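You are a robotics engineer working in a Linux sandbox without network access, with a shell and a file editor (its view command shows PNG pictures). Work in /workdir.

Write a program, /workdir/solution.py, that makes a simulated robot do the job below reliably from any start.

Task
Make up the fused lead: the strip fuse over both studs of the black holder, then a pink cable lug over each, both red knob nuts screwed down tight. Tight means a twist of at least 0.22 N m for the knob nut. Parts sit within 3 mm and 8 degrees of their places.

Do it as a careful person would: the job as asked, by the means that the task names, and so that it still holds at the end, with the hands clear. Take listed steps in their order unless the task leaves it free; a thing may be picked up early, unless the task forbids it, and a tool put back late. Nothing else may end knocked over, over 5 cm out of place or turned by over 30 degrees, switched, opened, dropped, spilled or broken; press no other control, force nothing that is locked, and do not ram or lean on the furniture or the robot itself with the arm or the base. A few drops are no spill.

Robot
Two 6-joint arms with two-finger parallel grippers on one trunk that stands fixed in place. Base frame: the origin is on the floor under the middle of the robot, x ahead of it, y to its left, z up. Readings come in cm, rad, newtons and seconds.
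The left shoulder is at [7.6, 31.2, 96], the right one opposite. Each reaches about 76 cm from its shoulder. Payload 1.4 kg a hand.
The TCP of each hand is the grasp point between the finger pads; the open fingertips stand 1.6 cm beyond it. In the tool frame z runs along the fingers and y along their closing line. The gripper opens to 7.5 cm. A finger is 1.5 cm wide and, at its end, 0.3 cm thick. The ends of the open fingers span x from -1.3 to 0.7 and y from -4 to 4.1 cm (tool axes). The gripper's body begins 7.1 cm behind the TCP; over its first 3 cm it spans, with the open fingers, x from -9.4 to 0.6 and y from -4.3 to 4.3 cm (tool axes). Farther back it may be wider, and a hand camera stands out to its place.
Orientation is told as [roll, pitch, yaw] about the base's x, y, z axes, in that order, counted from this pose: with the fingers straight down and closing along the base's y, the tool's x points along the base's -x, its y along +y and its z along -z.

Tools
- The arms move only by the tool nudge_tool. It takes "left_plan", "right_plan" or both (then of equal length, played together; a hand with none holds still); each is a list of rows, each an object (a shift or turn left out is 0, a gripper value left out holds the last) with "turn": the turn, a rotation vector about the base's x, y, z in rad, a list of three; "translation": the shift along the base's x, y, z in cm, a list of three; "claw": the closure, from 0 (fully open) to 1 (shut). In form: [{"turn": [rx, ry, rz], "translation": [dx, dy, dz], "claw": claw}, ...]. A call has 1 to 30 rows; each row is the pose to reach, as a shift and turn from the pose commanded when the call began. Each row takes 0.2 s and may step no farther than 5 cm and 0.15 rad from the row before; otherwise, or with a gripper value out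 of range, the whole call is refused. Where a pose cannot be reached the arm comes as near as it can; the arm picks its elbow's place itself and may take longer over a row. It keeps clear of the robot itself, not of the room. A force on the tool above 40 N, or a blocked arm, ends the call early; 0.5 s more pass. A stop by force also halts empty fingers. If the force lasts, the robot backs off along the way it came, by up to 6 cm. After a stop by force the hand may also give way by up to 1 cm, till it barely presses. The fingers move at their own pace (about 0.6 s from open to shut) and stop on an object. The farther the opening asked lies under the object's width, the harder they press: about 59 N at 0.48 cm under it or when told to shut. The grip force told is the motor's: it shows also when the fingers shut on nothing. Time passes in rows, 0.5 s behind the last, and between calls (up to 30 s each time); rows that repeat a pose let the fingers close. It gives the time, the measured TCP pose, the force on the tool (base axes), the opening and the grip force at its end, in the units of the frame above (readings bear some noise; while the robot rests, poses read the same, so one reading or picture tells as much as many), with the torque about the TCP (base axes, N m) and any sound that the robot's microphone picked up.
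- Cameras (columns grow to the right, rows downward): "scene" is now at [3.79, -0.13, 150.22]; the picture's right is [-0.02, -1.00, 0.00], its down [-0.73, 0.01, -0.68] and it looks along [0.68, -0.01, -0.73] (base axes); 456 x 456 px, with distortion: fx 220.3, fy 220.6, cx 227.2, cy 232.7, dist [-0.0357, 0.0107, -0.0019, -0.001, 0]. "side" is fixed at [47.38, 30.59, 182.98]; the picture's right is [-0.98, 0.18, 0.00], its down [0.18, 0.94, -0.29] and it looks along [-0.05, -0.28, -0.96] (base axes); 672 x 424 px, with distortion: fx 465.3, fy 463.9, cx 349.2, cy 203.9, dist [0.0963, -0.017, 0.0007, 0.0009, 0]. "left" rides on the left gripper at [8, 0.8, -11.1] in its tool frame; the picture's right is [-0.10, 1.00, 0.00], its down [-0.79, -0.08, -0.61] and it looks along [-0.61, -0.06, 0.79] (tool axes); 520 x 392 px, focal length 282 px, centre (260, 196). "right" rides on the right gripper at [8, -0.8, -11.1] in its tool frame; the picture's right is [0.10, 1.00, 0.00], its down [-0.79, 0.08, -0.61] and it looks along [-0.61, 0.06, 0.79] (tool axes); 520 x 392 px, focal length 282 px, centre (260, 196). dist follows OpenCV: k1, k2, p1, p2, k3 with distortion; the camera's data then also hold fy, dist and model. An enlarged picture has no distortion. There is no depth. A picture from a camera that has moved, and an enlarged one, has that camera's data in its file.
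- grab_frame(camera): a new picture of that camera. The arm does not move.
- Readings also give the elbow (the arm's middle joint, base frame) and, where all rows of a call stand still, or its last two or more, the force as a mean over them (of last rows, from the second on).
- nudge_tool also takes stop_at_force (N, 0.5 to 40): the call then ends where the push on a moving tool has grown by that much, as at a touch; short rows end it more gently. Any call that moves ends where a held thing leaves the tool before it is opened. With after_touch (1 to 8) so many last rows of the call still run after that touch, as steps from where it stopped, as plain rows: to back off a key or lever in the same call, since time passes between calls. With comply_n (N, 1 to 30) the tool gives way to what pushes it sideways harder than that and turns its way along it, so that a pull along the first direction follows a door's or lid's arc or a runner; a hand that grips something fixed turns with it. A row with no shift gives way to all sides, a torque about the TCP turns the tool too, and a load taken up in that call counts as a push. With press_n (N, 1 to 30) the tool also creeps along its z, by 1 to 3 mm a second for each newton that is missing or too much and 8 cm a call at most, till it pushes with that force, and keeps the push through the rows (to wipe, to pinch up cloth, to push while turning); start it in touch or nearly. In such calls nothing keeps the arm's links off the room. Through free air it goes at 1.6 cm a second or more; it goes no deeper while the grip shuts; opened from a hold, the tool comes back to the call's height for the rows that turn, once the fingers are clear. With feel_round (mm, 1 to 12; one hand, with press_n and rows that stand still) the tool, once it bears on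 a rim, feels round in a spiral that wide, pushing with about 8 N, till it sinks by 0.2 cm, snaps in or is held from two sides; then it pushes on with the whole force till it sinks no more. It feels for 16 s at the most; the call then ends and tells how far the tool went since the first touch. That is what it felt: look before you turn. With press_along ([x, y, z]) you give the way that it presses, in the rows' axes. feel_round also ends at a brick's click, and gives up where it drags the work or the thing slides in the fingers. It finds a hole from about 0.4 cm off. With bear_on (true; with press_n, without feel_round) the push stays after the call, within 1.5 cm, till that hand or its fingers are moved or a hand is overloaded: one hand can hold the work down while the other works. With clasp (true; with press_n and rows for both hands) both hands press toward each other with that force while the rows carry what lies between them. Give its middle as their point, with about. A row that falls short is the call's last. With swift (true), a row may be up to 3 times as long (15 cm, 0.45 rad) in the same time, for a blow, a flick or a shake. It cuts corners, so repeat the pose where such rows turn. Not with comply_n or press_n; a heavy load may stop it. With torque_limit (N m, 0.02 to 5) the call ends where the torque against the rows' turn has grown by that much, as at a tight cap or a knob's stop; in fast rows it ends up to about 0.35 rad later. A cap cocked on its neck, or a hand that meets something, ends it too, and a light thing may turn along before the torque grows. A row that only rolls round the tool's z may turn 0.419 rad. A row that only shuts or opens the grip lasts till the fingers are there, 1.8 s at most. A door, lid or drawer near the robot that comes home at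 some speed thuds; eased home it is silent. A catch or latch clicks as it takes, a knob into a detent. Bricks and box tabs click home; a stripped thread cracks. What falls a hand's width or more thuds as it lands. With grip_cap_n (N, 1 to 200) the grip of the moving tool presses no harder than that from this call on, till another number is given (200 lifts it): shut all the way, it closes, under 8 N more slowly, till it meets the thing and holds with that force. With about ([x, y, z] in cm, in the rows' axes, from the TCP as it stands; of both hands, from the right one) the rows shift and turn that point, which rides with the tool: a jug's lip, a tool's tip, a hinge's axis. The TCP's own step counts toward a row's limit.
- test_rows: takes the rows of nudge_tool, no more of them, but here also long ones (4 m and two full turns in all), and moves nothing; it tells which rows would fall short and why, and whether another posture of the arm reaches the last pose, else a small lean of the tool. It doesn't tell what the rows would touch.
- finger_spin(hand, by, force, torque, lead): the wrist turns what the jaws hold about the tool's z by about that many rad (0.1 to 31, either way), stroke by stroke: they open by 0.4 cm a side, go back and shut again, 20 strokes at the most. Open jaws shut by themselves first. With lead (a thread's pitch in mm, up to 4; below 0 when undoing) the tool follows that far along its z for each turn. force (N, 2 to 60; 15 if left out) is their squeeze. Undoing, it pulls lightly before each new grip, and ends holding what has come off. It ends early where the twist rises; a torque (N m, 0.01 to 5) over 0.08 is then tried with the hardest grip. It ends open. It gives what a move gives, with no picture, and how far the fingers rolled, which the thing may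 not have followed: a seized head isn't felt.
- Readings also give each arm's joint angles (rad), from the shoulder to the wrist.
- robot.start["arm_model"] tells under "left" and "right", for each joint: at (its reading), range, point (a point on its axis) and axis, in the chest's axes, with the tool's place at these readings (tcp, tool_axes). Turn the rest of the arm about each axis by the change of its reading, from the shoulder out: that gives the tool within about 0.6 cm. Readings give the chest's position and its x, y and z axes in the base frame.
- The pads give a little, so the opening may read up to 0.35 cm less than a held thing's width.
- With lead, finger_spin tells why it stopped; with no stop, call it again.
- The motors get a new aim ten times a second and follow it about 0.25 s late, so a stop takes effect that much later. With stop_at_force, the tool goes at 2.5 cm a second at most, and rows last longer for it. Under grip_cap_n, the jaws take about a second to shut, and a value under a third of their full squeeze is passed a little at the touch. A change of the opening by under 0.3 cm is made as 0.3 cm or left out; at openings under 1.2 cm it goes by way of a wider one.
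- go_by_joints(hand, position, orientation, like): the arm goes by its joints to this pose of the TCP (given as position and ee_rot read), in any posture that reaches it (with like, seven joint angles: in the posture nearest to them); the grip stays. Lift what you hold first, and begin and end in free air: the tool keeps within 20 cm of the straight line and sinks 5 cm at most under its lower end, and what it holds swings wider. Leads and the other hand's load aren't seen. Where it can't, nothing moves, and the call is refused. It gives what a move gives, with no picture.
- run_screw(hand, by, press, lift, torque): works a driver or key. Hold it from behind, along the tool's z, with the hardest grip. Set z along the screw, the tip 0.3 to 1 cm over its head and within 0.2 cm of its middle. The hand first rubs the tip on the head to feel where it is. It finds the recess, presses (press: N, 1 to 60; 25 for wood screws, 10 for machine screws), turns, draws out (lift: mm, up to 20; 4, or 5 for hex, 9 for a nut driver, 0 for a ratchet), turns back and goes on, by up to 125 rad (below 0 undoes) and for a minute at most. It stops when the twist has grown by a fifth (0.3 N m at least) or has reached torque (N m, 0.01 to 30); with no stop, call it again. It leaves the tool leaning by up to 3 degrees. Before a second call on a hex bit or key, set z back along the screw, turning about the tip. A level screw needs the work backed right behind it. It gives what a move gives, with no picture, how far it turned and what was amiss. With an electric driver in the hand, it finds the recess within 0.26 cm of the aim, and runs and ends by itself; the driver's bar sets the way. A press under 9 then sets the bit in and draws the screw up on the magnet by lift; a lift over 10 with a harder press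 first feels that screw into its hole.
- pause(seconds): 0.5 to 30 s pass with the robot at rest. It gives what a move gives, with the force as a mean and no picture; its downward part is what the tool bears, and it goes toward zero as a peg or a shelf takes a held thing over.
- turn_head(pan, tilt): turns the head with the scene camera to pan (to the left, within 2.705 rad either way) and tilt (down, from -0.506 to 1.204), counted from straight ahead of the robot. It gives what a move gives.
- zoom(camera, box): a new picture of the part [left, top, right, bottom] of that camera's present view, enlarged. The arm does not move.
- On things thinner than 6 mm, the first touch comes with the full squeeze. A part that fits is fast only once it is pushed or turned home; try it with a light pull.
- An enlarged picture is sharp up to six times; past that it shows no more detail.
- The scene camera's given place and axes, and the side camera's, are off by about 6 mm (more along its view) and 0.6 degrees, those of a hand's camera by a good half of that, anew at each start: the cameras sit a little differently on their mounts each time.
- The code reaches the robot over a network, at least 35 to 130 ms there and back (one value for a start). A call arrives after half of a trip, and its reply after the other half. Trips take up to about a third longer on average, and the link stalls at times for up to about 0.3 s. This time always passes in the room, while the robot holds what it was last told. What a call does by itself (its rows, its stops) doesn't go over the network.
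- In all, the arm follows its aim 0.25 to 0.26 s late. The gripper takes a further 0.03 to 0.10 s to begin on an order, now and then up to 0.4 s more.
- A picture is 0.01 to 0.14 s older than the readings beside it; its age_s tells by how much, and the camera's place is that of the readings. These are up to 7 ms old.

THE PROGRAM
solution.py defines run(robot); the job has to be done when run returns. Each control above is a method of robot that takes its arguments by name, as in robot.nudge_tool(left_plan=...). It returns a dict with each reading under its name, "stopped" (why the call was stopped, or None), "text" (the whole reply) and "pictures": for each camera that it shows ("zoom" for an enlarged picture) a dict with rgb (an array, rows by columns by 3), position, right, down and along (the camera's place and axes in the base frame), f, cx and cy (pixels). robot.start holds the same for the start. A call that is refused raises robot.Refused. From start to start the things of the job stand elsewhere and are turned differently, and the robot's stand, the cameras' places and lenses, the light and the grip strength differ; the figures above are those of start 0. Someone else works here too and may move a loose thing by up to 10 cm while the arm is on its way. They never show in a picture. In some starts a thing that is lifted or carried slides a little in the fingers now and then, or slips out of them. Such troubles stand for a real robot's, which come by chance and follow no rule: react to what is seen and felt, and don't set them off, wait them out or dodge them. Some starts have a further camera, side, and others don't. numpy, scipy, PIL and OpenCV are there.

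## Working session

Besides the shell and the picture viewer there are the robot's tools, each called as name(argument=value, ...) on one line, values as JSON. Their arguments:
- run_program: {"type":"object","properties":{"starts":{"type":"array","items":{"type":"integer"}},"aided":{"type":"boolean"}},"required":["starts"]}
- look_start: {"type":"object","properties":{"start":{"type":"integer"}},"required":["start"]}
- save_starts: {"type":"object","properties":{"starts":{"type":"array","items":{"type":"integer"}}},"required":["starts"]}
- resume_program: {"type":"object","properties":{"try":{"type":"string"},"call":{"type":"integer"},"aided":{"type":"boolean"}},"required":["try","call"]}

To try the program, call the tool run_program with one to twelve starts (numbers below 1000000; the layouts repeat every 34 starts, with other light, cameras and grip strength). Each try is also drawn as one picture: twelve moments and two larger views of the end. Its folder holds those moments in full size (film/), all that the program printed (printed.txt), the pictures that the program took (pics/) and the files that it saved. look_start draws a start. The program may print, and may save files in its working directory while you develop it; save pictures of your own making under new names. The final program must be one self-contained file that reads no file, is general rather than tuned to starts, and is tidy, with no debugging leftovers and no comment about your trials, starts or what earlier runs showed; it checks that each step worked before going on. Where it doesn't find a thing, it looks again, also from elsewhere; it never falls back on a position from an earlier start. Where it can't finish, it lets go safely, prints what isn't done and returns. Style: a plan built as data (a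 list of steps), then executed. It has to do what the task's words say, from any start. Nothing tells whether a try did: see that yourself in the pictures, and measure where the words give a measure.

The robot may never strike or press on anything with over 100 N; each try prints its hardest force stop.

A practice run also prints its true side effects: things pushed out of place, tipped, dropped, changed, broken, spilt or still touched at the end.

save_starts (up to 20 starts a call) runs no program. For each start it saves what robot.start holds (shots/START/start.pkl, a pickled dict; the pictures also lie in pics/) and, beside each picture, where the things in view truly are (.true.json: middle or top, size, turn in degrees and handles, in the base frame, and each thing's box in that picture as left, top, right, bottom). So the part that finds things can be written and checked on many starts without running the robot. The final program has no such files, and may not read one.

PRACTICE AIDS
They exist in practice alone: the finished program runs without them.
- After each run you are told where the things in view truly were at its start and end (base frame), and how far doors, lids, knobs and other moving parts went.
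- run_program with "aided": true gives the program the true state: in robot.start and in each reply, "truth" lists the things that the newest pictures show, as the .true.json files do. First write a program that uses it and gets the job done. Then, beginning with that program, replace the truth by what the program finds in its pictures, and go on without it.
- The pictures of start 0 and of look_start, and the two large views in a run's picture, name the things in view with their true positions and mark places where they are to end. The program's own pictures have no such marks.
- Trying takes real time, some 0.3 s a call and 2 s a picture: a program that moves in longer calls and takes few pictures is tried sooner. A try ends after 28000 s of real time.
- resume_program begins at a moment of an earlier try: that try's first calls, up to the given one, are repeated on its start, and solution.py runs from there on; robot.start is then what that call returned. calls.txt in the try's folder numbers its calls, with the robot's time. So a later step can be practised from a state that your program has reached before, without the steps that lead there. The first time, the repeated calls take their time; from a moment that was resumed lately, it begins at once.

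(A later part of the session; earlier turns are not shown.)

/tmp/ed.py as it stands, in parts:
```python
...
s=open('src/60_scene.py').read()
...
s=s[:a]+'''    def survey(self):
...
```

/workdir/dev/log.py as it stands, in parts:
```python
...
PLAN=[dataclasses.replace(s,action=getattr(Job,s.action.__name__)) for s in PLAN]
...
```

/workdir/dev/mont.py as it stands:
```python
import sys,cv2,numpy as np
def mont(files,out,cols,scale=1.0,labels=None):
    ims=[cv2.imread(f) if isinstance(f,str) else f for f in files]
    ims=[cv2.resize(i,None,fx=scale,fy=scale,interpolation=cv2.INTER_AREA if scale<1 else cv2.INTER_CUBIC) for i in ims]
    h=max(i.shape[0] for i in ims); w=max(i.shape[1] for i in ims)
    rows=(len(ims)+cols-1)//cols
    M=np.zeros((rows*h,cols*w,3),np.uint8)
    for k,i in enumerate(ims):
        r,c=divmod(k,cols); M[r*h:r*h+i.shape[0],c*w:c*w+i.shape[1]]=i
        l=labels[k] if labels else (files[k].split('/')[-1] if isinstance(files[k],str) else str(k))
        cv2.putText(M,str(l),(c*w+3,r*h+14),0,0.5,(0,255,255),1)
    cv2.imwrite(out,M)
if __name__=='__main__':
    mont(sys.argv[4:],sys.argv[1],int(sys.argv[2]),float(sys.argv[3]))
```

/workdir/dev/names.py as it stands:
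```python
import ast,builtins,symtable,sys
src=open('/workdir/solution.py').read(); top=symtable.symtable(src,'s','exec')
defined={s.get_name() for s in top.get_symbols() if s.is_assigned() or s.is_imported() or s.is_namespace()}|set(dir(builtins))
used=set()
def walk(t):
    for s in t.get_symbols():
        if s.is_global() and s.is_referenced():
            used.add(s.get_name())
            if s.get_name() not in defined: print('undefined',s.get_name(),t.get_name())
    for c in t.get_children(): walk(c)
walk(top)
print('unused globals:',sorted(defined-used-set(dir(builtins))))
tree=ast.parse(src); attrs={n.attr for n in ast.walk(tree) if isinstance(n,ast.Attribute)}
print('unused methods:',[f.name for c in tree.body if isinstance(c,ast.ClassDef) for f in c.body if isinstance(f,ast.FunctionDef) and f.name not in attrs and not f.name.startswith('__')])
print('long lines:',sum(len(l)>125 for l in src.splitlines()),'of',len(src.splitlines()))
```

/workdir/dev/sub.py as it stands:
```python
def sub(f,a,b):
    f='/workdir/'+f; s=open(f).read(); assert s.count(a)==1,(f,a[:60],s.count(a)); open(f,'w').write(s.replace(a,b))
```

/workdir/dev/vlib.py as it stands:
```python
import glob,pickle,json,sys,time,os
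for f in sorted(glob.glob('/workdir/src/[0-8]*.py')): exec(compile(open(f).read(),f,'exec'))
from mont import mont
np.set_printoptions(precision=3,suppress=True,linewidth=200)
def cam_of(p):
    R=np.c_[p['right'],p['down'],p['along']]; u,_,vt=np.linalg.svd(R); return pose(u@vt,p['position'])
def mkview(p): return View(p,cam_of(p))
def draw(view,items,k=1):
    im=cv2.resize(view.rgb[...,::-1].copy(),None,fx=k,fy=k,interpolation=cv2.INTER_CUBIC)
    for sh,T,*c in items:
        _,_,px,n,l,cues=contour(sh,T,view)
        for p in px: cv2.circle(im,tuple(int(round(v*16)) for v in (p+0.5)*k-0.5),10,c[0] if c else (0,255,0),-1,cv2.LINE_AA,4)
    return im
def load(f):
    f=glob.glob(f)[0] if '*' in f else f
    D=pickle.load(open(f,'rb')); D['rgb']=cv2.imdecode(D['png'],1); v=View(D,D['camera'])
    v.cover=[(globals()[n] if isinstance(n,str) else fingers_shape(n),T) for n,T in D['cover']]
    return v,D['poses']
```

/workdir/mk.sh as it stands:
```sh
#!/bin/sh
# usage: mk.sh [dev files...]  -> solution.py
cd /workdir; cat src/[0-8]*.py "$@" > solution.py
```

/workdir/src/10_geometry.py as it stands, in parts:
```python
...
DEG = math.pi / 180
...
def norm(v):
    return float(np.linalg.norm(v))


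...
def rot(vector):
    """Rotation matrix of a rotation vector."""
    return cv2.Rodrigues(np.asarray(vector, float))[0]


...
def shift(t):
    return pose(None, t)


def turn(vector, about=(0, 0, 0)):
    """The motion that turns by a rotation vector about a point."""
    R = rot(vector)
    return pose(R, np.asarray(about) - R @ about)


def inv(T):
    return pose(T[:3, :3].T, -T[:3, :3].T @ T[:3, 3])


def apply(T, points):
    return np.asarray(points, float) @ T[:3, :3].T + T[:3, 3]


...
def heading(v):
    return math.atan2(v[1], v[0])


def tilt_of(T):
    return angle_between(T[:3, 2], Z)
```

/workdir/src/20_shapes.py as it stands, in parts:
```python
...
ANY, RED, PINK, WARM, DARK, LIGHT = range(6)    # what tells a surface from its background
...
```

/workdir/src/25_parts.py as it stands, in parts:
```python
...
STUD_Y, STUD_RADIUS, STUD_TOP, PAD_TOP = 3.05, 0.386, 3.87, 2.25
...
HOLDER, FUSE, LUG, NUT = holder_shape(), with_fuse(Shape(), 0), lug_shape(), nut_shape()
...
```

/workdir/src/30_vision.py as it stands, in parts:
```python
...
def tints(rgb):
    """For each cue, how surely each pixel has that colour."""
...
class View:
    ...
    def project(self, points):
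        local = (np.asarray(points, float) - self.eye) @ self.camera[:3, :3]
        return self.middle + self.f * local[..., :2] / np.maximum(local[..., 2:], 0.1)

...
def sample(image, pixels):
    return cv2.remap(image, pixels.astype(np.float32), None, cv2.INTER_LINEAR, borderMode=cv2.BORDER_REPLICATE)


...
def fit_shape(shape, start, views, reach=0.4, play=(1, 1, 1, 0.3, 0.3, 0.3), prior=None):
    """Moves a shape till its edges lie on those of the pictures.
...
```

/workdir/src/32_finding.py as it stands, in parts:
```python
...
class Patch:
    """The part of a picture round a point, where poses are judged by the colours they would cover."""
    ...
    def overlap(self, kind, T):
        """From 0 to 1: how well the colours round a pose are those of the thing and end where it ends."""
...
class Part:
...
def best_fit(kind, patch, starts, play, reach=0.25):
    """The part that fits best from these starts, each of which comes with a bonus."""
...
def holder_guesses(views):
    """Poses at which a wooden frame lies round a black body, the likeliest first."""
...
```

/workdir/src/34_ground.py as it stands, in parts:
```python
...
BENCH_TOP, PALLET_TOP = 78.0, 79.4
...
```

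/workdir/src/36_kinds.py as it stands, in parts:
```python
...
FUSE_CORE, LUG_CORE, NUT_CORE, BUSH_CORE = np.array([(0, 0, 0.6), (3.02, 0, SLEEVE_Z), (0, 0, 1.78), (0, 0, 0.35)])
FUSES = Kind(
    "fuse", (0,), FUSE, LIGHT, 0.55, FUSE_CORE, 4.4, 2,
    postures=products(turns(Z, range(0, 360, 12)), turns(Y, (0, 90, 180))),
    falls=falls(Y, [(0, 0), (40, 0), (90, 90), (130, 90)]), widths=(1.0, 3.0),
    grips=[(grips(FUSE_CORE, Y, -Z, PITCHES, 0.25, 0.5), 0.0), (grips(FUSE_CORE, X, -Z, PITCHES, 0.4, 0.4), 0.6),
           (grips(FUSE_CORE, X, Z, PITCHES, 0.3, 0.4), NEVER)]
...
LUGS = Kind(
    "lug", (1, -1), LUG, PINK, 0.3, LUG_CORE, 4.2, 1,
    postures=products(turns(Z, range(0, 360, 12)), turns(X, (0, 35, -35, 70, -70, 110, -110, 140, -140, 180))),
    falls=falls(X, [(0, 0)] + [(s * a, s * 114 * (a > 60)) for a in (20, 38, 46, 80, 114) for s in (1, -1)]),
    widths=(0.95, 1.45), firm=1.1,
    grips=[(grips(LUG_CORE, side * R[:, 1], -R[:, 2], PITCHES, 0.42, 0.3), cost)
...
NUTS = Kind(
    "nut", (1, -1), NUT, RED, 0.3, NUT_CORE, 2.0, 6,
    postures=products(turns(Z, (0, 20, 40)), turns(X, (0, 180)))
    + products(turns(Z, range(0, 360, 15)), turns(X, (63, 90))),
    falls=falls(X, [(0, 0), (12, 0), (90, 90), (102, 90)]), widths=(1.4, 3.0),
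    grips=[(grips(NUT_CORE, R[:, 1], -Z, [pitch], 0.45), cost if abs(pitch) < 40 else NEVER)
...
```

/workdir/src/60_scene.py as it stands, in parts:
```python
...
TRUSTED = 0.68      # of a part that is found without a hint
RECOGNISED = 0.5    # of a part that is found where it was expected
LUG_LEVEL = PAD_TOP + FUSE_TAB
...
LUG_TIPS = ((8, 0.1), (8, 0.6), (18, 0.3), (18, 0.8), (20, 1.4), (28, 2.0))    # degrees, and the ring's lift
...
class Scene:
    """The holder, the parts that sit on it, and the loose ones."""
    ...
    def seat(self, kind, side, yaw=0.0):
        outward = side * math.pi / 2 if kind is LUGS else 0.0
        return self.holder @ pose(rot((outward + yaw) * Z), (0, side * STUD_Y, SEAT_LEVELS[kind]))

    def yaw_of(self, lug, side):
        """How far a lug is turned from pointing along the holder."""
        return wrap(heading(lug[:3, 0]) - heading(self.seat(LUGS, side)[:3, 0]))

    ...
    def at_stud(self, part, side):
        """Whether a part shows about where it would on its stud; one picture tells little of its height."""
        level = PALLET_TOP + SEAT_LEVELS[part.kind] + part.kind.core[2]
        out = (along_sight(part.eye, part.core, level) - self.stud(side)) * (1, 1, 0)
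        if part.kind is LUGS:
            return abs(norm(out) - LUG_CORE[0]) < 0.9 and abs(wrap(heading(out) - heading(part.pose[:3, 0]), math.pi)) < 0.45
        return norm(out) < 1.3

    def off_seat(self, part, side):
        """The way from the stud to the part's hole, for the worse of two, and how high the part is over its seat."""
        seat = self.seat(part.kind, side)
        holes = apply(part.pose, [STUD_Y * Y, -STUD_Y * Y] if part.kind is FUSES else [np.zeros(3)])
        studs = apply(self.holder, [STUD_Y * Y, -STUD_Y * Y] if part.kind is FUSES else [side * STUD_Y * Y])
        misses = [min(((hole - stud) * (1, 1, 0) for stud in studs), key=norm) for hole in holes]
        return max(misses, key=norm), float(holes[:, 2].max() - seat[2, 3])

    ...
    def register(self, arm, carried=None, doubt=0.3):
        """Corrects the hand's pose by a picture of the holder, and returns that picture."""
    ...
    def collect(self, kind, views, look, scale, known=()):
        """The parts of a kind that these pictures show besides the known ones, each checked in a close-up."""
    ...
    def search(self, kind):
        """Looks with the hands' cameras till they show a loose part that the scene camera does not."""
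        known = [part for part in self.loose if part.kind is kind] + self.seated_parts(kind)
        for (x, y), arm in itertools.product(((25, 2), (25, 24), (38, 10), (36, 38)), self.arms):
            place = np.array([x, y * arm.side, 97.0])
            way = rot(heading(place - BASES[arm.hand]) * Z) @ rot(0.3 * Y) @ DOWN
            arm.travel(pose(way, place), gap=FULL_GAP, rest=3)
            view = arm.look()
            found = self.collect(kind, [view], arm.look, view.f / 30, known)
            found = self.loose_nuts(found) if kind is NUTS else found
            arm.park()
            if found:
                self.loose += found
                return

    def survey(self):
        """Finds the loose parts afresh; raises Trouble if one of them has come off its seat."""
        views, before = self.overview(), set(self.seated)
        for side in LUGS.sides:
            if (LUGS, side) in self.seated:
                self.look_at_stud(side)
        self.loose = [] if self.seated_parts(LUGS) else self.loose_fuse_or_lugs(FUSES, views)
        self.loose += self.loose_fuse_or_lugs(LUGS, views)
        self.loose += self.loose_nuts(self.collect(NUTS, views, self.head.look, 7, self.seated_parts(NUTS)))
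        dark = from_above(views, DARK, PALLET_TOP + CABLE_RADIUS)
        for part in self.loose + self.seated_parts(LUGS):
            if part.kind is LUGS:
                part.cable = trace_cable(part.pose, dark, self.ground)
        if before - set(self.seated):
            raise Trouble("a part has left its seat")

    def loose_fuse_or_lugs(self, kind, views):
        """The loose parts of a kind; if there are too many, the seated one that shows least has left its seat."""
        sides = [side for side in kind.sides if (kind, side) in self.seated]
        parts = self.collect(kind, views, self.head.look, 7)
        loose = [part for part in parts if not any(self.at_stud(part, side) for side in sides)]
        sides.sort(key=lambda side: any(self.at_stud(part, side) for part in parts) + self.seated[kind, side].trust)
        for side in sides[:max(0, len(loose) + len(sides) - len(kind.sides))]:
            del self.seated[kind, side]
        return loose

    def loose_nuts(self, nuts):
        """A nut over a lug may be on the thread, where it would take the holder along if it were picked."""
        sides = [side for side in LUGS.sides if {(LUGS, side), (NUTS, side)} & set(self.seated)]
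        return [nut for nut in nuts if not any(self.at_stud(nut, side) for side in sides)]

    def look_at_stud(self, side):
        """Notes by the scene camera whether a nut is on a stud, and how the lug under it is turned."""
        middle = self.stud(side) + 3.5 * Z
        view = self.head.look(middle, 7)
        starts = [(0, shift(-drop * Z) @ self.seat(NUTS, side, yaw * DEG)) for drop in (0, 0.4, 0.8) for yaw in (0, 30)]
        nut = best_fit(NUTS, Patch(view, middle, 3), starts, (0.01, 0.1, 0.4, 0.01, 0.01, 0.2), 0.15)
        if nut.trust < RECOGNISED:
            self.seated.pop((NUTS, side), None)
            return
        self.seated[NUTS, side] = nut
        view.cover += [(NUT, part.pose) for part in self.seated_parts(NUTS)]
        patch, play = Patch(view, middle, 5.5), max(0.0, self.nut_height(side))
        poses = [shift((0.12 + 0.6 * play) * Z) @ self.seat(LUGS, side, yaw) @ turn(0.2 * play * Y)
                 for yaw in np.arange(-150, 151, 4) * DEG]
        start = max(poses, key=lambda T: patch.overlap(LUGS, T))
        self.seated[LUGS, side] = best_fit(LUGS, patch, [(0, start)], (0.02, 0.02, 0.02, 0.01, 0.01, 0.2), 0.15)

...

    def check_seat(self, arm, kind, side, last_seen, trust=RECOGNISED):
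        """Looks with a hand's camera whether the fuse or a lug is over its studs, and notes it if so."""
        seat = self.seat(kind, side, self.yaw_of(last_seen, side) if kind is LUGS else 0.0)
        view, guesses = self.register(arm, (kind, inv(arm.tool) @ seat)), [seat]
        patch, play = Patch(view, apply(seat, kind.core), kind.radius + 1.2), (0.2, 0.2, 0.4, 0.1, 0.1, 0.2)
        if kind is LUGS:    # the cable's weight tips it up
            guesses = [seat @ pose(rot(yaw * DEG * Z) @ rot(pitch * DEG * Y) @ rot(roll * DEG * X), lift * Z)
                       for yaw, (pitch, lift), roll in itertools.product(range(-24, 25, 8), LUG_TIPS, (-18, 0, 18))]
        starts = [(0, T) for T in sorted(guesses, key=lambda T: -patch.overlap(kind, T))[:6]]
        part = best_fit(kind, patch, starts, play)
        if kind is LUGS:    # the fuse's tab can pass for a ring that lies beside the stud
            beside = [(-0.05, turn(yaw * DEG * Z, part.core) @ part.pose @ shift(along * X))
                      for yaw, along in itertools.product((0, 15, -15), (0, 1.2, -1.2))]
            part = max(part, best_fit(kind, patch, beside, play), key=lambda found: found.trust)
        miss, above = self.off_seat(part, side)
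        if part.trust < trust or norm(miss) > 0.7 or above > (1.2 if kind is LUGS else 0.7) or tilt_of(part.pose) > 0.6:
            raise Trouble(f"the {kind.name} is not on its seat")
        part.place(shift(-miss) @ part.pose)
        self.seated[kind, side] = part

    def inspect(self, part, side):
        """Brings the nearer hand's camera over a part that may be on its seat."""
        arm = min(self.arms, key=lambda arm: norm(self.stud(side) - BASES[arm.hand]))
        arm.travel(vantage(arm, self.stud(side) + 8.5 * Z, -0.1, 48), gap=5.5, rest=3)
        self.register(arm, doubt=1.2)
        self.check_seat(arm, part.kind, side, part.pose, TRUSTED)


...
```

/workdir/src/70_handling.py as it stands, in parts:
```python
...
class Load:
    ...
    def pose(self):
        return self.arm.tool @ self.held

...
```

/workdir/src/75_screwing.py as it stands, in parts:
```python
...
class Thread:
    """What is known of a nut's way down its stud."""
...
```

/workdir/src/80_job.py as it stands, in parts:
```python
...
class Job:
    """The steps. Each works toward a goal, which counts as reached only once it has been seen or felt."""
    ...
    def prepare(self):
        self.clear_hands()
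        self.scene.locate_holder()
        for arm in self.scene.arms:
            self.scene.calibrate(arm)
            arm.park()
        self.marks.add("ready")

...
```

View /workdir/m409.png

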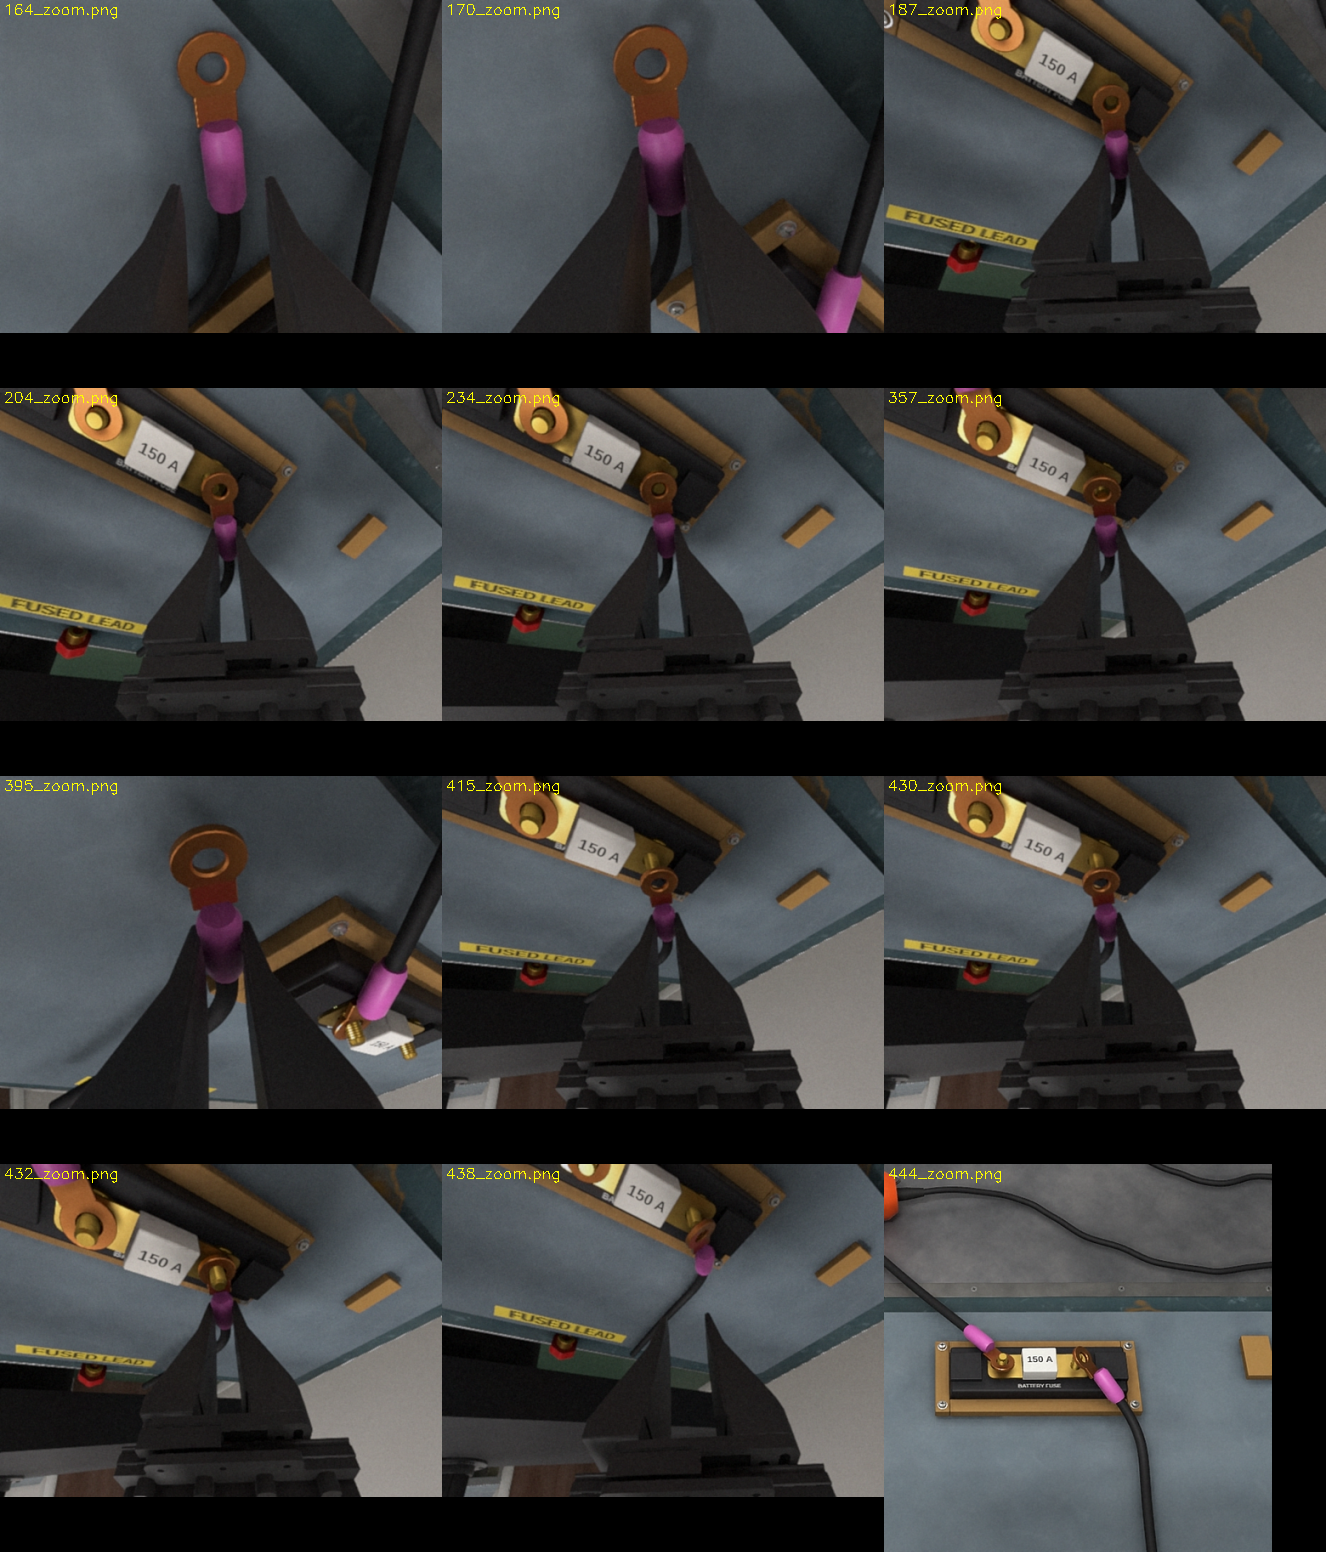

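```bash
cd /workdir && python3 - <<'E'
import cv2,numpy as np
P='runs/043_start409/pics/%d_zoom.png'
ims=[]
for n,c,h in ((432,(255,135),60),(438,(305,85),60),(444,(240,240),60),(477,(240,240),60),(612,(240,240),60),(638,(260,150),120),(647,(260,150),120),(653,(228,228),60)):
    im=cv2.imread(P%n); x,y=c; cr=im[max(0,y-h):y+h,x-h:x+h]; cr=cv2.resize(cr,(360,360),interpolation=cv2.INTER_CUBIC); cr=cv2.convertScaleAbs(cr,alpha=1.4); cv2.putText(cr,str(n),(4,16),0,.6,(0,255,255)); ims.append(cr)
cv2.imwrite('m409b.png',np.vstack([np.hstack(ims[:4]),np.hstack(ims[4:])]))
E
grep -h -B3 -A1 "check_seat ->\|TROUBLE in check_seat" runs/040_start238/log.txt | cut -c1-160 | head -20; grep -n "check_seat" dev/log.py | cut -c1-200
```

```text
  61    105     best_fit -> d018 fuse [51.3  -2.74 81.62] y0 t2 tr0.90 ERR[-0.06  0.04 -0.03] true y-90 t0
  61    105     off_seat -> [0.06 0.05 0.01]
  61    105   truth F[52.6,-3.0,82.2]y-90t0 L[38.1,-7.9,80.0]y-91t0 L[49.1,17.7,80.0]y128t0 N[59.8,31.5,79.2]y141t180 N[39.0,9.7,80.6]y112t0 H[52.5,-3.0,81.3]y-
  61    105   check_seat -> ok
  61    105 CKPT
--
 101    170     best_fit -> d035 lug [51.18  0.17 82.17] y39 t14 tr0.69 ERR[-0.08 -0.06  0.02] true y39 t16
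 101    170     off_seat -> [-0.03 -0.08  0.37]
 101    170   truth F[52.5,-3.0,82.2]y-89t0 L[54.0,1.1,82.4]y39t16 L[49.1,17.7,80.0]y128t0 N[59.8,31.5,79.2]y141t180 N[39.0,9.7,80.6]y112t0 H[52.5,-3.0,81.3]y-9
 101    170   check_seat -> ok
 101    170 CKPT
--
 171    284     best_fit -> d060 lug [51.33 -5.87 82.18] y-40 t19 tr0.70 ERR[ 0.09 -0.04 -0.05] true y-39 t17
 171    284     off_seat -> [ 0.05 -0.03  0.42]
 171    284   truth F[52.5,-3.0,82.2]y-89t0 L[54.0,1.1,82.4]y39t16 L[54.0,-7.1,82.4]y-39t17 N[59.8,31.5,79.2]y141t180 N[39.0,9.7,80.6]y112t0 H[52.5,-3.0,81.3]y-
 171    284   check_seat -> ok
 171    284 CKPT
84:traced(Scene,'check_seat',lambda s,a,k,side,*x,**kw:f"{k.name} {side}",_cs)
```

View /workdir/m409b.png

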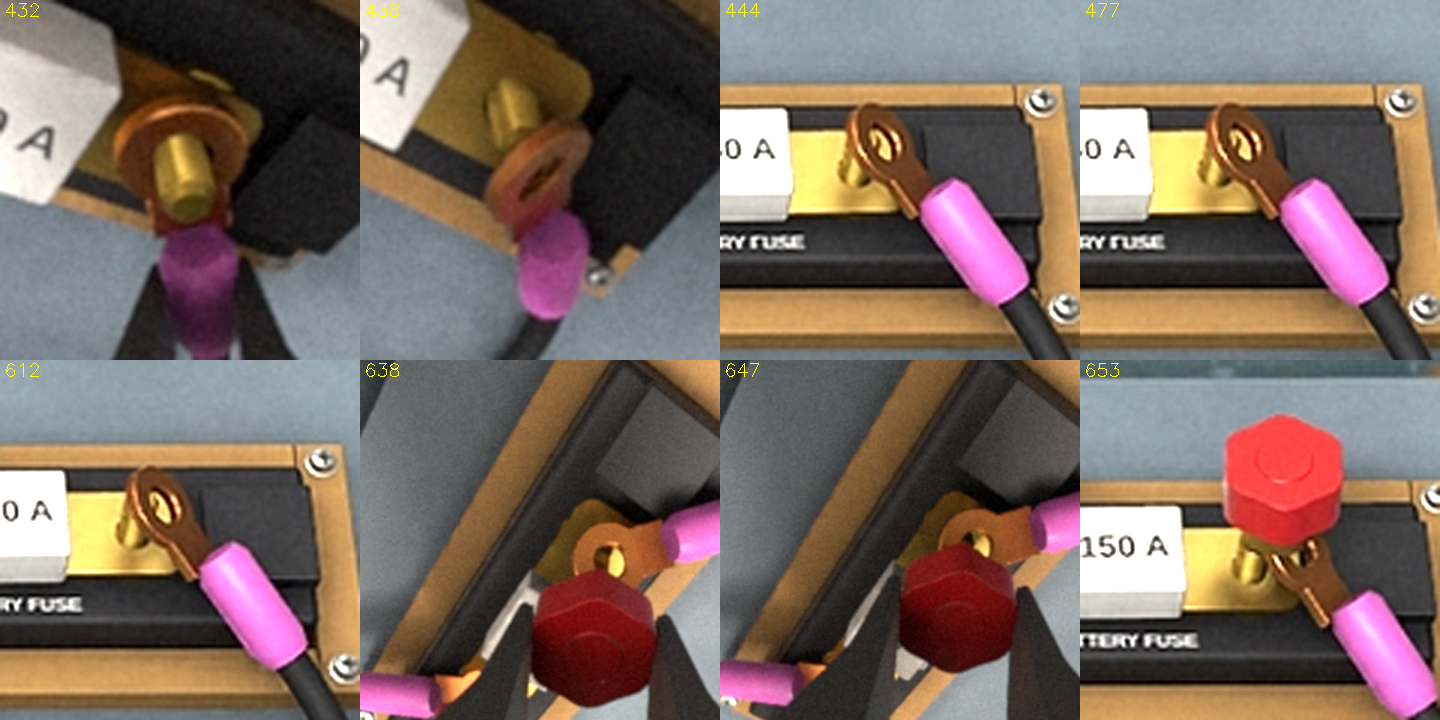

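```bash
cd /workdir
sed -n 13,40p dev/vlib.py; ls dev; python3 - <<'E'
import glob,re,numpy as np
nut=[];lug=[]
for f in glob.glob('/workdir/runs/0[34]*/log.txt'):
    if int(f.split('/')[3][:3])<31: continue
    L=open(f).read().splitlines()
    for i,l in enumerate(L):
        if 'swing ->' in l:
            b=[x for x in L[i-4:i] if 'best_fit' in x][-2:]
            if len(b)==2:
                nut.append((float(re.search(r'tr([\d.]+)',b[0]).group(1)),f[14:-8],l[:5])); lug.append((float(re.search(r'tr([\d.]+)',b[1]).group(1)),f[14:-8],l[:5]))
        if 'the nut is not on its stud' in l: print(f[14:-8],[x[:150] for x in L[i-3:i] if 'best_fit' in x or 'truth' in x][-2:])
print(len(nut),sorted(nut)[:8]); print(sorted(lug)[:14])
E
```

```text
    return im
def load(f):
    f=glob.glob(f)[0] if '*' in f else f
    D=pickle.load(open(f,'rb')); D['rgb']=cv2.imdecode(D['png'],1); v=View(D,D['camera'])
    v.cover=[(globals()[n] if isinstance(n,str) else fingers_shape(n),T) for n,T in D['cover']]
    return v,D['poses']
a1.py
base.py
c1.py
c2.py
c3.py
c4.py
c5.py
dbg.py
e1.py
e2.py
e3.py
e4.py
e5.py
ev.sh
kin0.py
lay.py
lay2.py
log.py
m1.png
m2.png
mont.py
names.py
peek.py
r1.py
s1.py
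shapes_p.py
stop.py
sub.py
t1.py
t2.py
t3.py
t4.py
t5.py
t5_old.py
t6.py
vlib.py
vlib_old.py
w1.py
w2.py
w3.py
w4.py
w5.py
w6.py
x1.py
x2.py
x3.py
x4.py
x5.py
x6.py
x7.py
y1.py
y2.py
y3.py
y4.py
y5.py
y6.py
y7.py
y8.py
z1.py
z2.py
z3.py
z4.py
z5.py
z6.py
z7.py
z8.py
z9.py
033_start160 [' 230    382   best_fit -> d091 nut [42.87 -0.16 82.32] y27 t0 tr0.15 ERR[-0.01 -6.14 -0.58] true y3 t0']
036_start188 [' 290    479   best_fit -> d120 nut [38.3  -1.55 82.3 ] y30 t0 tr0.13 ERR[-0.02 -6.21 -0.6 ] true y-1 t0']
036_start178 [' 313    530   best_fit -> d129 nut [42.48 -1.28 82.29] y32 t0 tr0.25 ERR[ 0.42 -1.45 -0.41] true y-42 t43']
037_start1093 [' 241    402   best_fit -> d085 nut [42.14 -4.   82.42] y22 t0 tr0.11 ERR[-11.57   1.35   4.42] true y-88 t180']
583 [(0.73, '040_start262', ' 393 '), (0.73, '040_start262', ' 548 '), (0.73, '040_start262', ' 567 '), (0.73, '040_start262', ' 585 '), (0.74, '031_start155', ' 452 '), (0.74, '031_start155', ' 591 '), (0.74, '031_start155', ' 603 '), (0.74, '031_start155', ' 604 ')]
[(0.36, '037_start1117', ' 334 '), (0.46, '031_start165', ' 387 '), (0.48, '040_start267', ' 402 '), (0.49, '037_start1100', ' 277 '), (0.54, '031_start143', ' 287 '), (0.57, '031_start157', ' 858 '), (0.58, '031_start155', ' 213 '), (0.58, '033_start140', ' 193 '), (0.58, '033_start163', ' 316 '), (0.59, '040_start248', ' 339 '), (0.6, '031_start168', ' 384 '), (0.6, '033_start147', ' 286 '), (0.61, '031_start162', ' 288 '), (0.61, '036_start166', ' 259 ')]
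```

```bash
cd /workdir && cat > dev/u1.py <<'E'
# collects head close-ups of lugs at studs without a nut -> /tmp/u1_K.pkl
import sys; sys.path.insert(0,'/workdir/dev')
from vlib import *
cv2.setNumThreads(1)
def view_of(f):
    j=json.load(open(f)); j['rgb']=cv2.imread(f[:-5]+'.png')[...,::-1]; return mkview(j)
if __name__=='__main__':
  K=int(sys.argv[1]); out=[]
  for d in [d for d in sorted(glob.glob('/workdir/runs/0[34]*_start*')) if int(d.split('/')[3][:3]) in (31,33,36,37,40,41,42,43)][K::2]:
    fs=sorted(glob.glob(d+'/pics/*_zoom.json'),key=lambda f:int(os.path.basename(f).split('_')[0]))
    js=[(f,json.load(open(f))) for f in fs]
    head=[(f,j) for f,j in js if j['position'][2]>140]
    if len(head)<10: continue
    vs=[view_of(f) for f,_ in head[:3]]
    fit=fit_shape(HOLDER,holder_guesses(vs[:2])[0],[vs[2]],.6,(1,1,.01,.001,.001,.1))
    if fit.match<.33: continue
    H=pose(rot(heading(fit.pose[:3,0])*Z),(*fit.pose[:2,3],PALLET_TOP))
    groups=[[]]
    for f,j in js:
        if j['position'][2]>140:
            if j['f']>1000: groups[-1].append((f,j))
        elif groups[-1]: groups.append([])
    for side in (1,-1):
        stud=apply(H,side*STUD_Y*Y); last=None
        for g in groups[1:]:
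            def off(j):
                l=(stud+3*Z-j['position'])@cam_of(j)[:3,:3]; return norm(j['f']*l[:2]/l[2]+(j['cx']-228,j['cy']-228))
            if not g: continue
            f,j=min(g,key=lambda x:off(x[1]))
            if off(j)>110: continue
            v=view_of(f); px=v.project(stud+5*Z).astype(int)
            if v.tints[RED][px[1]-6:px[1]+6,px[0]-6:px[0]+6].mean()>.5: break
            a=np.arange(0,360,5)*DEG; ring=v.project(stud+3*Z+3*np.c_[np.cos(a),np.sin(a),0*a]); p=sample(v.tints[PINK],ring[None])[0]
            if p.sum()<2.5: continue
            key=(p@ring/p.sum()-v.project(stud))
            if last is None or norm(key-last)>1.5: out.append((f,H,side,heading(p@np.c_[np.cos(a),np.sin(a)])))
            last=key
  pickle.dump(out,open(f'/workdir/dev/u1_{K}.pkl','wb')); print(len(out))
E
(timeout 560 python3 dev/u1.py 0 & timeout 560 python3 dev/u1.py 1; wait)
```

```text
84
81
```

```bash
cd /workdir && cat > dev/u2.py <<'E'
import sys; sys.path.insert(0,'/workdir/dev')
from u1 import *
K=int(sys.argv[1]); res=[]
sc=Scene.__new__(Scene)
def sightmiss(p,stud):
    d=(p.pose[:3,3]-p.eye); t=((stud-p.eye)[:2]@d[:2])/(d[:2]@d[:2]); q=p.eye+t*d
    return norm((q-stud)[:2]), q[2]-PALLET_TOP-LUG_LEVEL
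for f,H,side,head in pickle.load(open(f'/workdir/dev/u1_{K}.pkl','rb')):
    sc.holder=H; kind=LUGS; view=view_of(f); seat=sc.seat(LUGS,side,sc.yaw_of(pose(rot(head*Z)),side))
    patch, play = Patch(view, apply(seat, kind.core), kind.radius + 1.2), (0.2, 0.2, 0.4, 0.1, 0.1, 0.2)
    guesses = [seat @ pose(rot(yaw * DEG * Z) @ rot(pitch * DEG * Y) @ rot(roll * DEG * X), lift * Z)
                       for yaw, (pitch, lift), roll in itertools.product(range(-24, 25, 8), LUG_TIPS, (-18, 0, 18))]
    starts = [(0, T) for T in sorted(guesses, key=lambda T: -patch.overlap(kind, T))[:6]]
    on = best_fit(kind, patch, starts, play)
    beside = [(0, turn(yaw * DEG * Z, on.core) @ on.pose @ shift(along * X)) for yaw, along in itertools.product((0, 15, -15), (0, 1.2, -1.2))]
    rolled = [(0, on.pose @ turn(pitch*DEG*Y, LUG_CORE) @ turn(roll*DEG*X, LUG_CORE)) for pitch,roll in itertools.product((0,15),(-70,-35,35,70))]
    b=best_fit(kind,patch,beside,play); r=best_fit(kind,patch,rolled,play)
    res.append((f,side,view.project(sc.stud(side)+3*Z),[(p.trust,*sightmiss(p,sc.stud(side)),tilt_of(p.pose)/DEG,norm(sc.off_seat(p,side)[0]),sc.off_seat(p,side)[1]) for p in (on,b,r)]))
pickle.dump(res,open(f'/workdir/dev/u2_{K}.pkl','wb'))
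E
(OMP_NUM_THREADS=1 timeout 560 python3 dev/u2.py 0 & OMP_NUM_THREADS=1 timeout 560 python3 dev/u2.py 1; wait); cat > dev/u3.py <<'E'
import pickle,numpy as np,cv2
np.set_printoptions(precision=2,suppress=True,linewidth=200)
R=sum([pickle.load(open(f'/workdir/dev/u2_{k}.pkl','rb')) for k in (0,1)],[])
A=np.array([r[3] for r in R]); print(np.percentile(A[:,0],[0,5,50,95,100],axis=0))
ims=[]
for r,a in zip(R,A):
    if a[0,0]<.68 or a[0,1]>.2 or a[0,2]>1.0 or a[0,2]<-.3 or a[0,3]>30 or a[1:,0].max()>a[0,0]+.03:
        print(len(ims),r[0][14:-10].replace('/pics',''),r[1],a[0,:4],a[1,:4],a[2,:4])
        x,y=r[2].astype(int); im=cv2.resize(cv2.imread(r[0][:-5]+'.png')[y-55:y+55,x-55:x+55],(220,220),interpolation=cv2.INTER_CUBIC); cv2.putText(im,str(len(ims)),(4,16),0,.6,(0,255,255)); ims.append(im)
ims+=[0*ims[0]]*(-len(ims)%6); cv2.imwrite('/workdir/m_u3.png',np.vstack([np.hstack(ims[i:i+6]) for i in range(0,len(ims),6)]))
E
python3 dev/u3.py
```

```text
[[ 0.64  0.    0.12  3.11  0.01  0.15]
 [ 0.8   0.    0.25 11.41  0.02  0.21]
 [ 0.85  0.04  0.41 16.43  0.09  0.38]
 [ 0.89  0.15  0.7  22.97  0.2   0.78]
 [ 0.93  0.38  1.1  27.32  0.38  1.42]]
0 037_start1117/247 -1 [ 0.64  0.38  0.55 24.12] [ 0.81  1.11  1.75 29.69] [ 0.69  0.25  0.56 62.21]
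1 037_start1170/223 -1 [ 0.84  0.21  0.6  11.9 ] [ 0.83  0.23  0.62 14.09] [ 0.78  0.37  0.53 33.65]
2 040_start250/236 -1 [ 0.9   0.03  1.03 26.06] [ 0.9   0.03  1.04 27.2 ] [ 0.88  0.07  1.09 35.5 ]
3 037_start1115/167 1 [ 0.85  0.21  0.67 20.01] [ 0.85  0.22  0.66 19.73] [ 0.8   0.07  0.54 40.69]
4 043_start409/444 -1 [ 0.78  0.34  1.1  27.32] [ 0.82  0.37  1.2  34.21] [ 0.75  0.27  0.86 51.34]
```

View /workdir/m_u3.png

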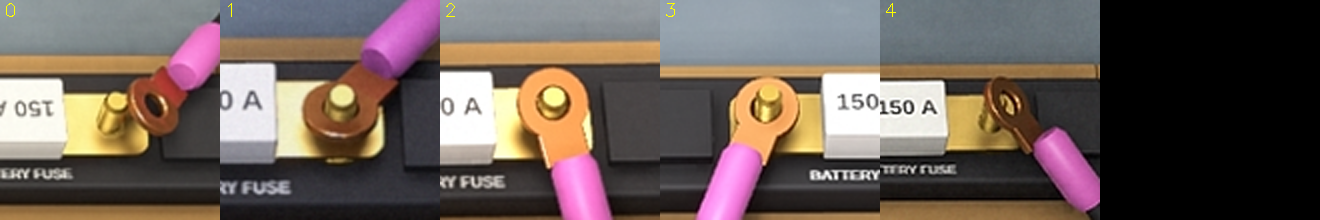

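```bash
cd /workdir && cp -r src bak/src_043 && python3 - <<'E'
import pickle,numpy as np,sys
np.set_printoptions(precision=2,suppress=True,linewidth=200)
R=sum([pickle.load(open(f'/workdir/dev/u2_{k}.pkl','rb')) for k in (0,1)],[])
A=np.array([r[3] for r in R]); B=np.array([a[1] if a[1,0]-.05>a[0,0] else a[0] for a in A])
for i in np.argsort(-(B[:,4]+.3*B[:,5]))[:8]: print(R[i][0][14:],B[i])
print(np.sort(B[:,0])[:5],np.sort(B[:,4])[-6:],np.sort(B[:,5])[-6:])
sys.path.insert(0,'dev')
from sub import sub
f='src/60_scene.py'
sub(f,'''            found = self.collect(kind, [view], arm.look, view.f / 30, known)
            found = self.loose_nuts(found) if kind is NUTS else found
''','''            found = self.off_studs(self.collect(kind, [view], arm.look, view.f / 30, known))
''')
sub(f,'self.loose += self.loose_nuts(self.collect(','self.loose += self.off_studs(self.collect(')
sub(f,'''        loose = [part for part in parts if not any(self.at_stud(part, side) for side in sides)]
''','''        loose = self.off_studs(parts)
''')
sub(f,'''    def loose_nuts(self, nuts):
        """A nut over a lug may be on the thread, where it would take the holder along if it were picked."""
        sides = [side for side in LUGS.sides if {(LUGS, side), (NUTS, side)} & set(self.seated)]
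        return [nut for nut in nuts if not any(self.at_stud(nut, side) for side in sides)]

    def look_at_stud(self, side):
        """Notes by the scene camera whether a nut is on a stud, and how the lug under it is turned."""
''','''    def off_studs(self, parts):
        """The parts that are not the seated ones seen once more."""
        return [part for part in parts
                if not any(kind is part.kind and self.at_stud(part, side) for kind, side in self.seated)]

    def look_at_stud(self, side):
        """Notes by the scene camera whether a nut is on a stud, and whether and how the lug lies on it."""
''')
sub(f,'''            self.seated.pop((NUTS, side), None)
            return
''','''            self.seated.pop((NUTS, side), None)
            with suppress(Trouble):
                self.judge_seat(view, LUGS, side, self.seated.pop((LUGS, side)).pose, TRUSTED, 0.33)
            return
''')
sub(f,'''    def check_seat(self, arm, kind, side, last_seen, trust=RECOGNISED):
        """Looks with a hand's camera whether the fuse or a lug is over its studs, and notes it if so."""
        seat = self.seat(kind, side, self.yaw_of(last_seen, side) if kind is LUGS else 0.0)
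        view, guesses = self.register(arm, (kind, inv(arm.tool) @ seat)), [seat]
        patch, play =''','''    def seat_like(self, kind, side, last_seen):
        return self.seat(kind, side, self.yaw_of(last_seen, side) if kind is LUGS else 0.0)

    def check_seat(self, arm, kind, side, last_seen, trust=RECOGNISED):
        """Looks with a hand's camera whether the fuse or a lug is over its studs."""
        view = self.register(arm, (kind, inv(arm.tool) @ self.seat_like(kind, side, last_seen)))
        self.judge_seat(view, kind, side, last_seen, trust, 0.7)

    def judge_seat(self, view, kind, side, last_seen, trust, slack):
        """Notes the fuse or a lug as seated if a picture shows its holes so near to the studs."""
        seat = self.seat_like(kind, side, last_seen)
        guesses = [seat]
        patch, play =''')
sub(f,'norm(miss) > 0.7 or above','norm(miss) > slack or above')
sub(f,'''        """Brings the nearer hand's camera over a part that may be on its seat."""
''','''        """Looks closely at a part that may be on its seat; a fuse takes the nearer hand's camera."""
        if part.kind is LUGS:
            self.seated[LUGS, side] = part
            return self.look_at_stud(side)
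''')
E
./mk.sh; python3 dev/names.py
python3 - <<'E'
import glob,os
d='/workdir/runs/043_start409'
pc=[l.split() for l in open(d+'/calls.txt') if l.split()[-1] in('zoom','grab_frame')]
fs=[os.path.basename(f) for f in sorted(glob.glob(d+'/pics/*.json')) if not os.path.basename(f).startswith('000')]
for c,f in zip(pc,fs):
    if f[:3] in('438','441','653','656'): print(c,f)
E
sed -n 81,86p dev/log.py | cut -c1-200
```

```text
037_start1117/pics/247_zoom.json [ 0.81  1.11  1.75 29.69  1.4   0.35]
043_start409/pics/444_zoom.json [ 0.78  0.34  1.1  27.32  0.34  1.04]
040_start250/pics/236_zoom.json [ 0.9   0.03  1.03 26.06  0.22  1.42]
036_start188/pics/133_zoom.json [ 0.89  0.02  0.55 21.54  0.22  0.95]
036_start148/pics/188_zoom.json [ 0.93  0.01  0.98 22.83  0.11  1.18]
037_start1115/pics/167_zoom.json [ 0.85  0.21  0.67 20.01  0.22  0.76]
037_start1170/pics/115_zoom.json [ 0.87  0.13  0.47 14.38  0.21  0.79]
033_start180/pics/126_zoom.json [ 0.88  0.03  0.78 25.06  0.14  1.02]
[0.78 0.78 0.78 0.8  0.8 ] [0.21 0.22 0.22 0.22 0.34 1.4 ] [0.94 0.95 1.02 1.04 1.18 1.42]
unused globals: ['BUSH_CORE', 'run']
unused methods: []
long lines: 0 of 2148
['394', '627.9', 's', 'zoom'] 438_zoom.json
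['397', '636.7', 's', 'zoom'] 441_zoom.json
['601', '984.7', 's', 'zoom'] 653_zoom.json
['604', '986.5', 's', 'zoom'] 656_zoom.json
traced(Scene,'search',lambda s,k,*a:k.name)
def _cs(r,s,a,k,side,*x,**kw):
    truth(s.link); return 'ok' 
traced(Scene,'check_seat',lambda s,a,k,side,*x,**kw:f"{k.name} {side}",_cs)
traced(Scene,'off_seat',after=lambda r,*a:np.r_[r[0][:2],r[1]] if DBG['depth']>1 else None)
traced(Job,'next_move',after=lambda r,*a:pmove(r[0] if isinstance(r,tuple) else r))
```

```bash
cd /workdir && python3 - <<'E'
import sys
sys.path.insert(0,'dev')
from sub import sub
f='src/60_scene.py'
sub(f,'.pose, TRUSTED, 0.33)','.pose, TRUSTED, 0.28, 1.55)')
sub(f,'last_seen, trust, 0.7)','last_seen, trust, 0.7, 1.2 if kind is LUGS else 0.7)')
sub(f,'last_seen, trust, slack):','last_seen, trust, most_aside, most_above):')
sub(f,'norm(miss) > slack or above > (1.2 if kind is LUGS else 0.7) or','norm(miss) > most_aside or above > most_above or')
sub(f,'shows its holes so near to the studs.','shows its holes round the studs.')
E
cat > dev/r2.py <<'E'
def _prep(job):
    Job.prepare(job); s=job.scene; eye=np.array([4.,0,150])
    s.seated[FUSES,0]=Part(FUSES,s.seat(FUSES,0),.9,eye)
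    for side in (1,-1): s.seated[LUGS,side]=Part(LUGS,s.seat(LUGS,side,-52*DEG),.8,eye)
    job.threads[1]=Thread(strokes=1)
PLAN[0]=dataclasses.replace(PLAN[0],action=_prep); PLAN=PLAN[:6]
E
./mk.sh; python3 dev/names.py; ./mk.sh dev/log.py dev/r2.py
```

```text
unused globals: ['BUSH_CORE', 'run']
unused methods: []
long lines: 0 of 2148
```

resume_program(try="043_start409", call=600, aided=true)

```text
start 409: the program crashed; ended at 985 s after 0 calls; force stops 0; side effects: none; picture: runs/044_start409/film.png
truly, at the start (base frame, cm): strip fuse middle [44.5, -27.0, 80.9], turned -90.0 degrees; crimped ring lug middle [39.4, 12.6, 80.0], turned 71.0 degrees; crimped ring lug middle [47.2, 6.0, 80.0], turned -128.0 degrees; knob nut middle [22.6, -8.5, 79.3], turned 94.0 degrees; knob nut middle [51.5, 18.9, 79.3], turned -93.0 degrees; fused lead pallet middle [37.0, -8.0, 79.1], turned -90.0 degrees; strip fuse holder middle [42.5, -8.0, 81.3], turned -90.0 degrees; short power cable middle [38.1, 1.2, 79.9]; short power cable middle [43.1, 23.0, 79.8]; screwdriver bit middle [59.5, 27.9, 80.2], turned to -0.0 degrees (shut 0.0, open 360.0); power board middle [64.9, 47.5, 82.0], turned -87.0 degrees; torque ring middle [60.0, 23.8, 80.2], turned to -0.0 degrees (shut -60.0, open 60.0)
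truly, at the end (base frame, cm): strip fuse middle [42.4, -8.0, 82.2], turned -90.0 degrees; crimped ring lug middle [44.0, -3.9, 82.4], turned 38.0 degrees; crimped ring lug middle [41.0, -13.2, 82.7], turned -142.0 degrees; knob nut middle [42.6, -11.4, 84.8], turned -4.0 degrees; knob nut middle [42.5, -4.9, 84.1], turned -65.0 degrees
truly, parts that move: screwdriver bit turns from 0 (shut) to 360 (open) degrees: -0 at the start, -0 to -0 on the way, -0 at the end; torque ring turns from -60 (shut) to 60 (open) degrees: -0 at the start, -0 to -0 on the way, -0 at the end; direction switch slides from 0 (shut) to 9 (open) mm: 0 at the start, 0 to 0 on the way, 0 at the end; screwdriver trigger turns from 0 (shut) to 6 (open) degrees: -0 at the start, -0 to -0 on the way, -0 at the end; air screwdriver bit turns from 0 (shut) to 360 (open) degrees: -0 at the start, -0 to -0 on the way, -0 at the end
[calls 0 time 0 real 0]
Traceback (most recent call last):
  File "solution.py", line 2297, in run
    try: _run(robot)
         ~~~~^^^^^^^
  File "solution.py", line 2132, in run
    job, attempts, troubles = Job(robot), Counter(), Counter()
                              ~~~^^^^^^^
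  File "solution.py", line 1933, in __init__
    self.scene = Scene(robot)
                 ~~~~~^^^^^^^
  File "solution.py", line 1331, in __init__
    self.arms = [Arm(self.link, hand) for hand in ("left", "right")]
                 ~~~^^^^^^^^^^^^^^^^^
  File "solution.py", line 905, in __init__
    self.picture = link.robot.start["pictures"][hand]
                   ~~~~~~~~~~~~~~~~~~~~~~~~~~~~^^^^^^
KeyError: 'left'
```

```bash
cd /workdir && cat >> dev/r2.py <<'E'
_run2=run
class _Rb:
    def __init__(s,r):
        s._r=r; s.start=dict(r.pause(seconds=0.5)); s.start['truth']=[]
        s.start['pictures']={h:r.grab_frame(camera=h)['pictures'][h] for h in('left','right')}
    def __getattr__(s,k): return getattr(s._r,k)
def run(robot): _run2(_Rb(robot))
E
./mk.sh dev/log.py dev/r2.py
```

```text
(no output)
```

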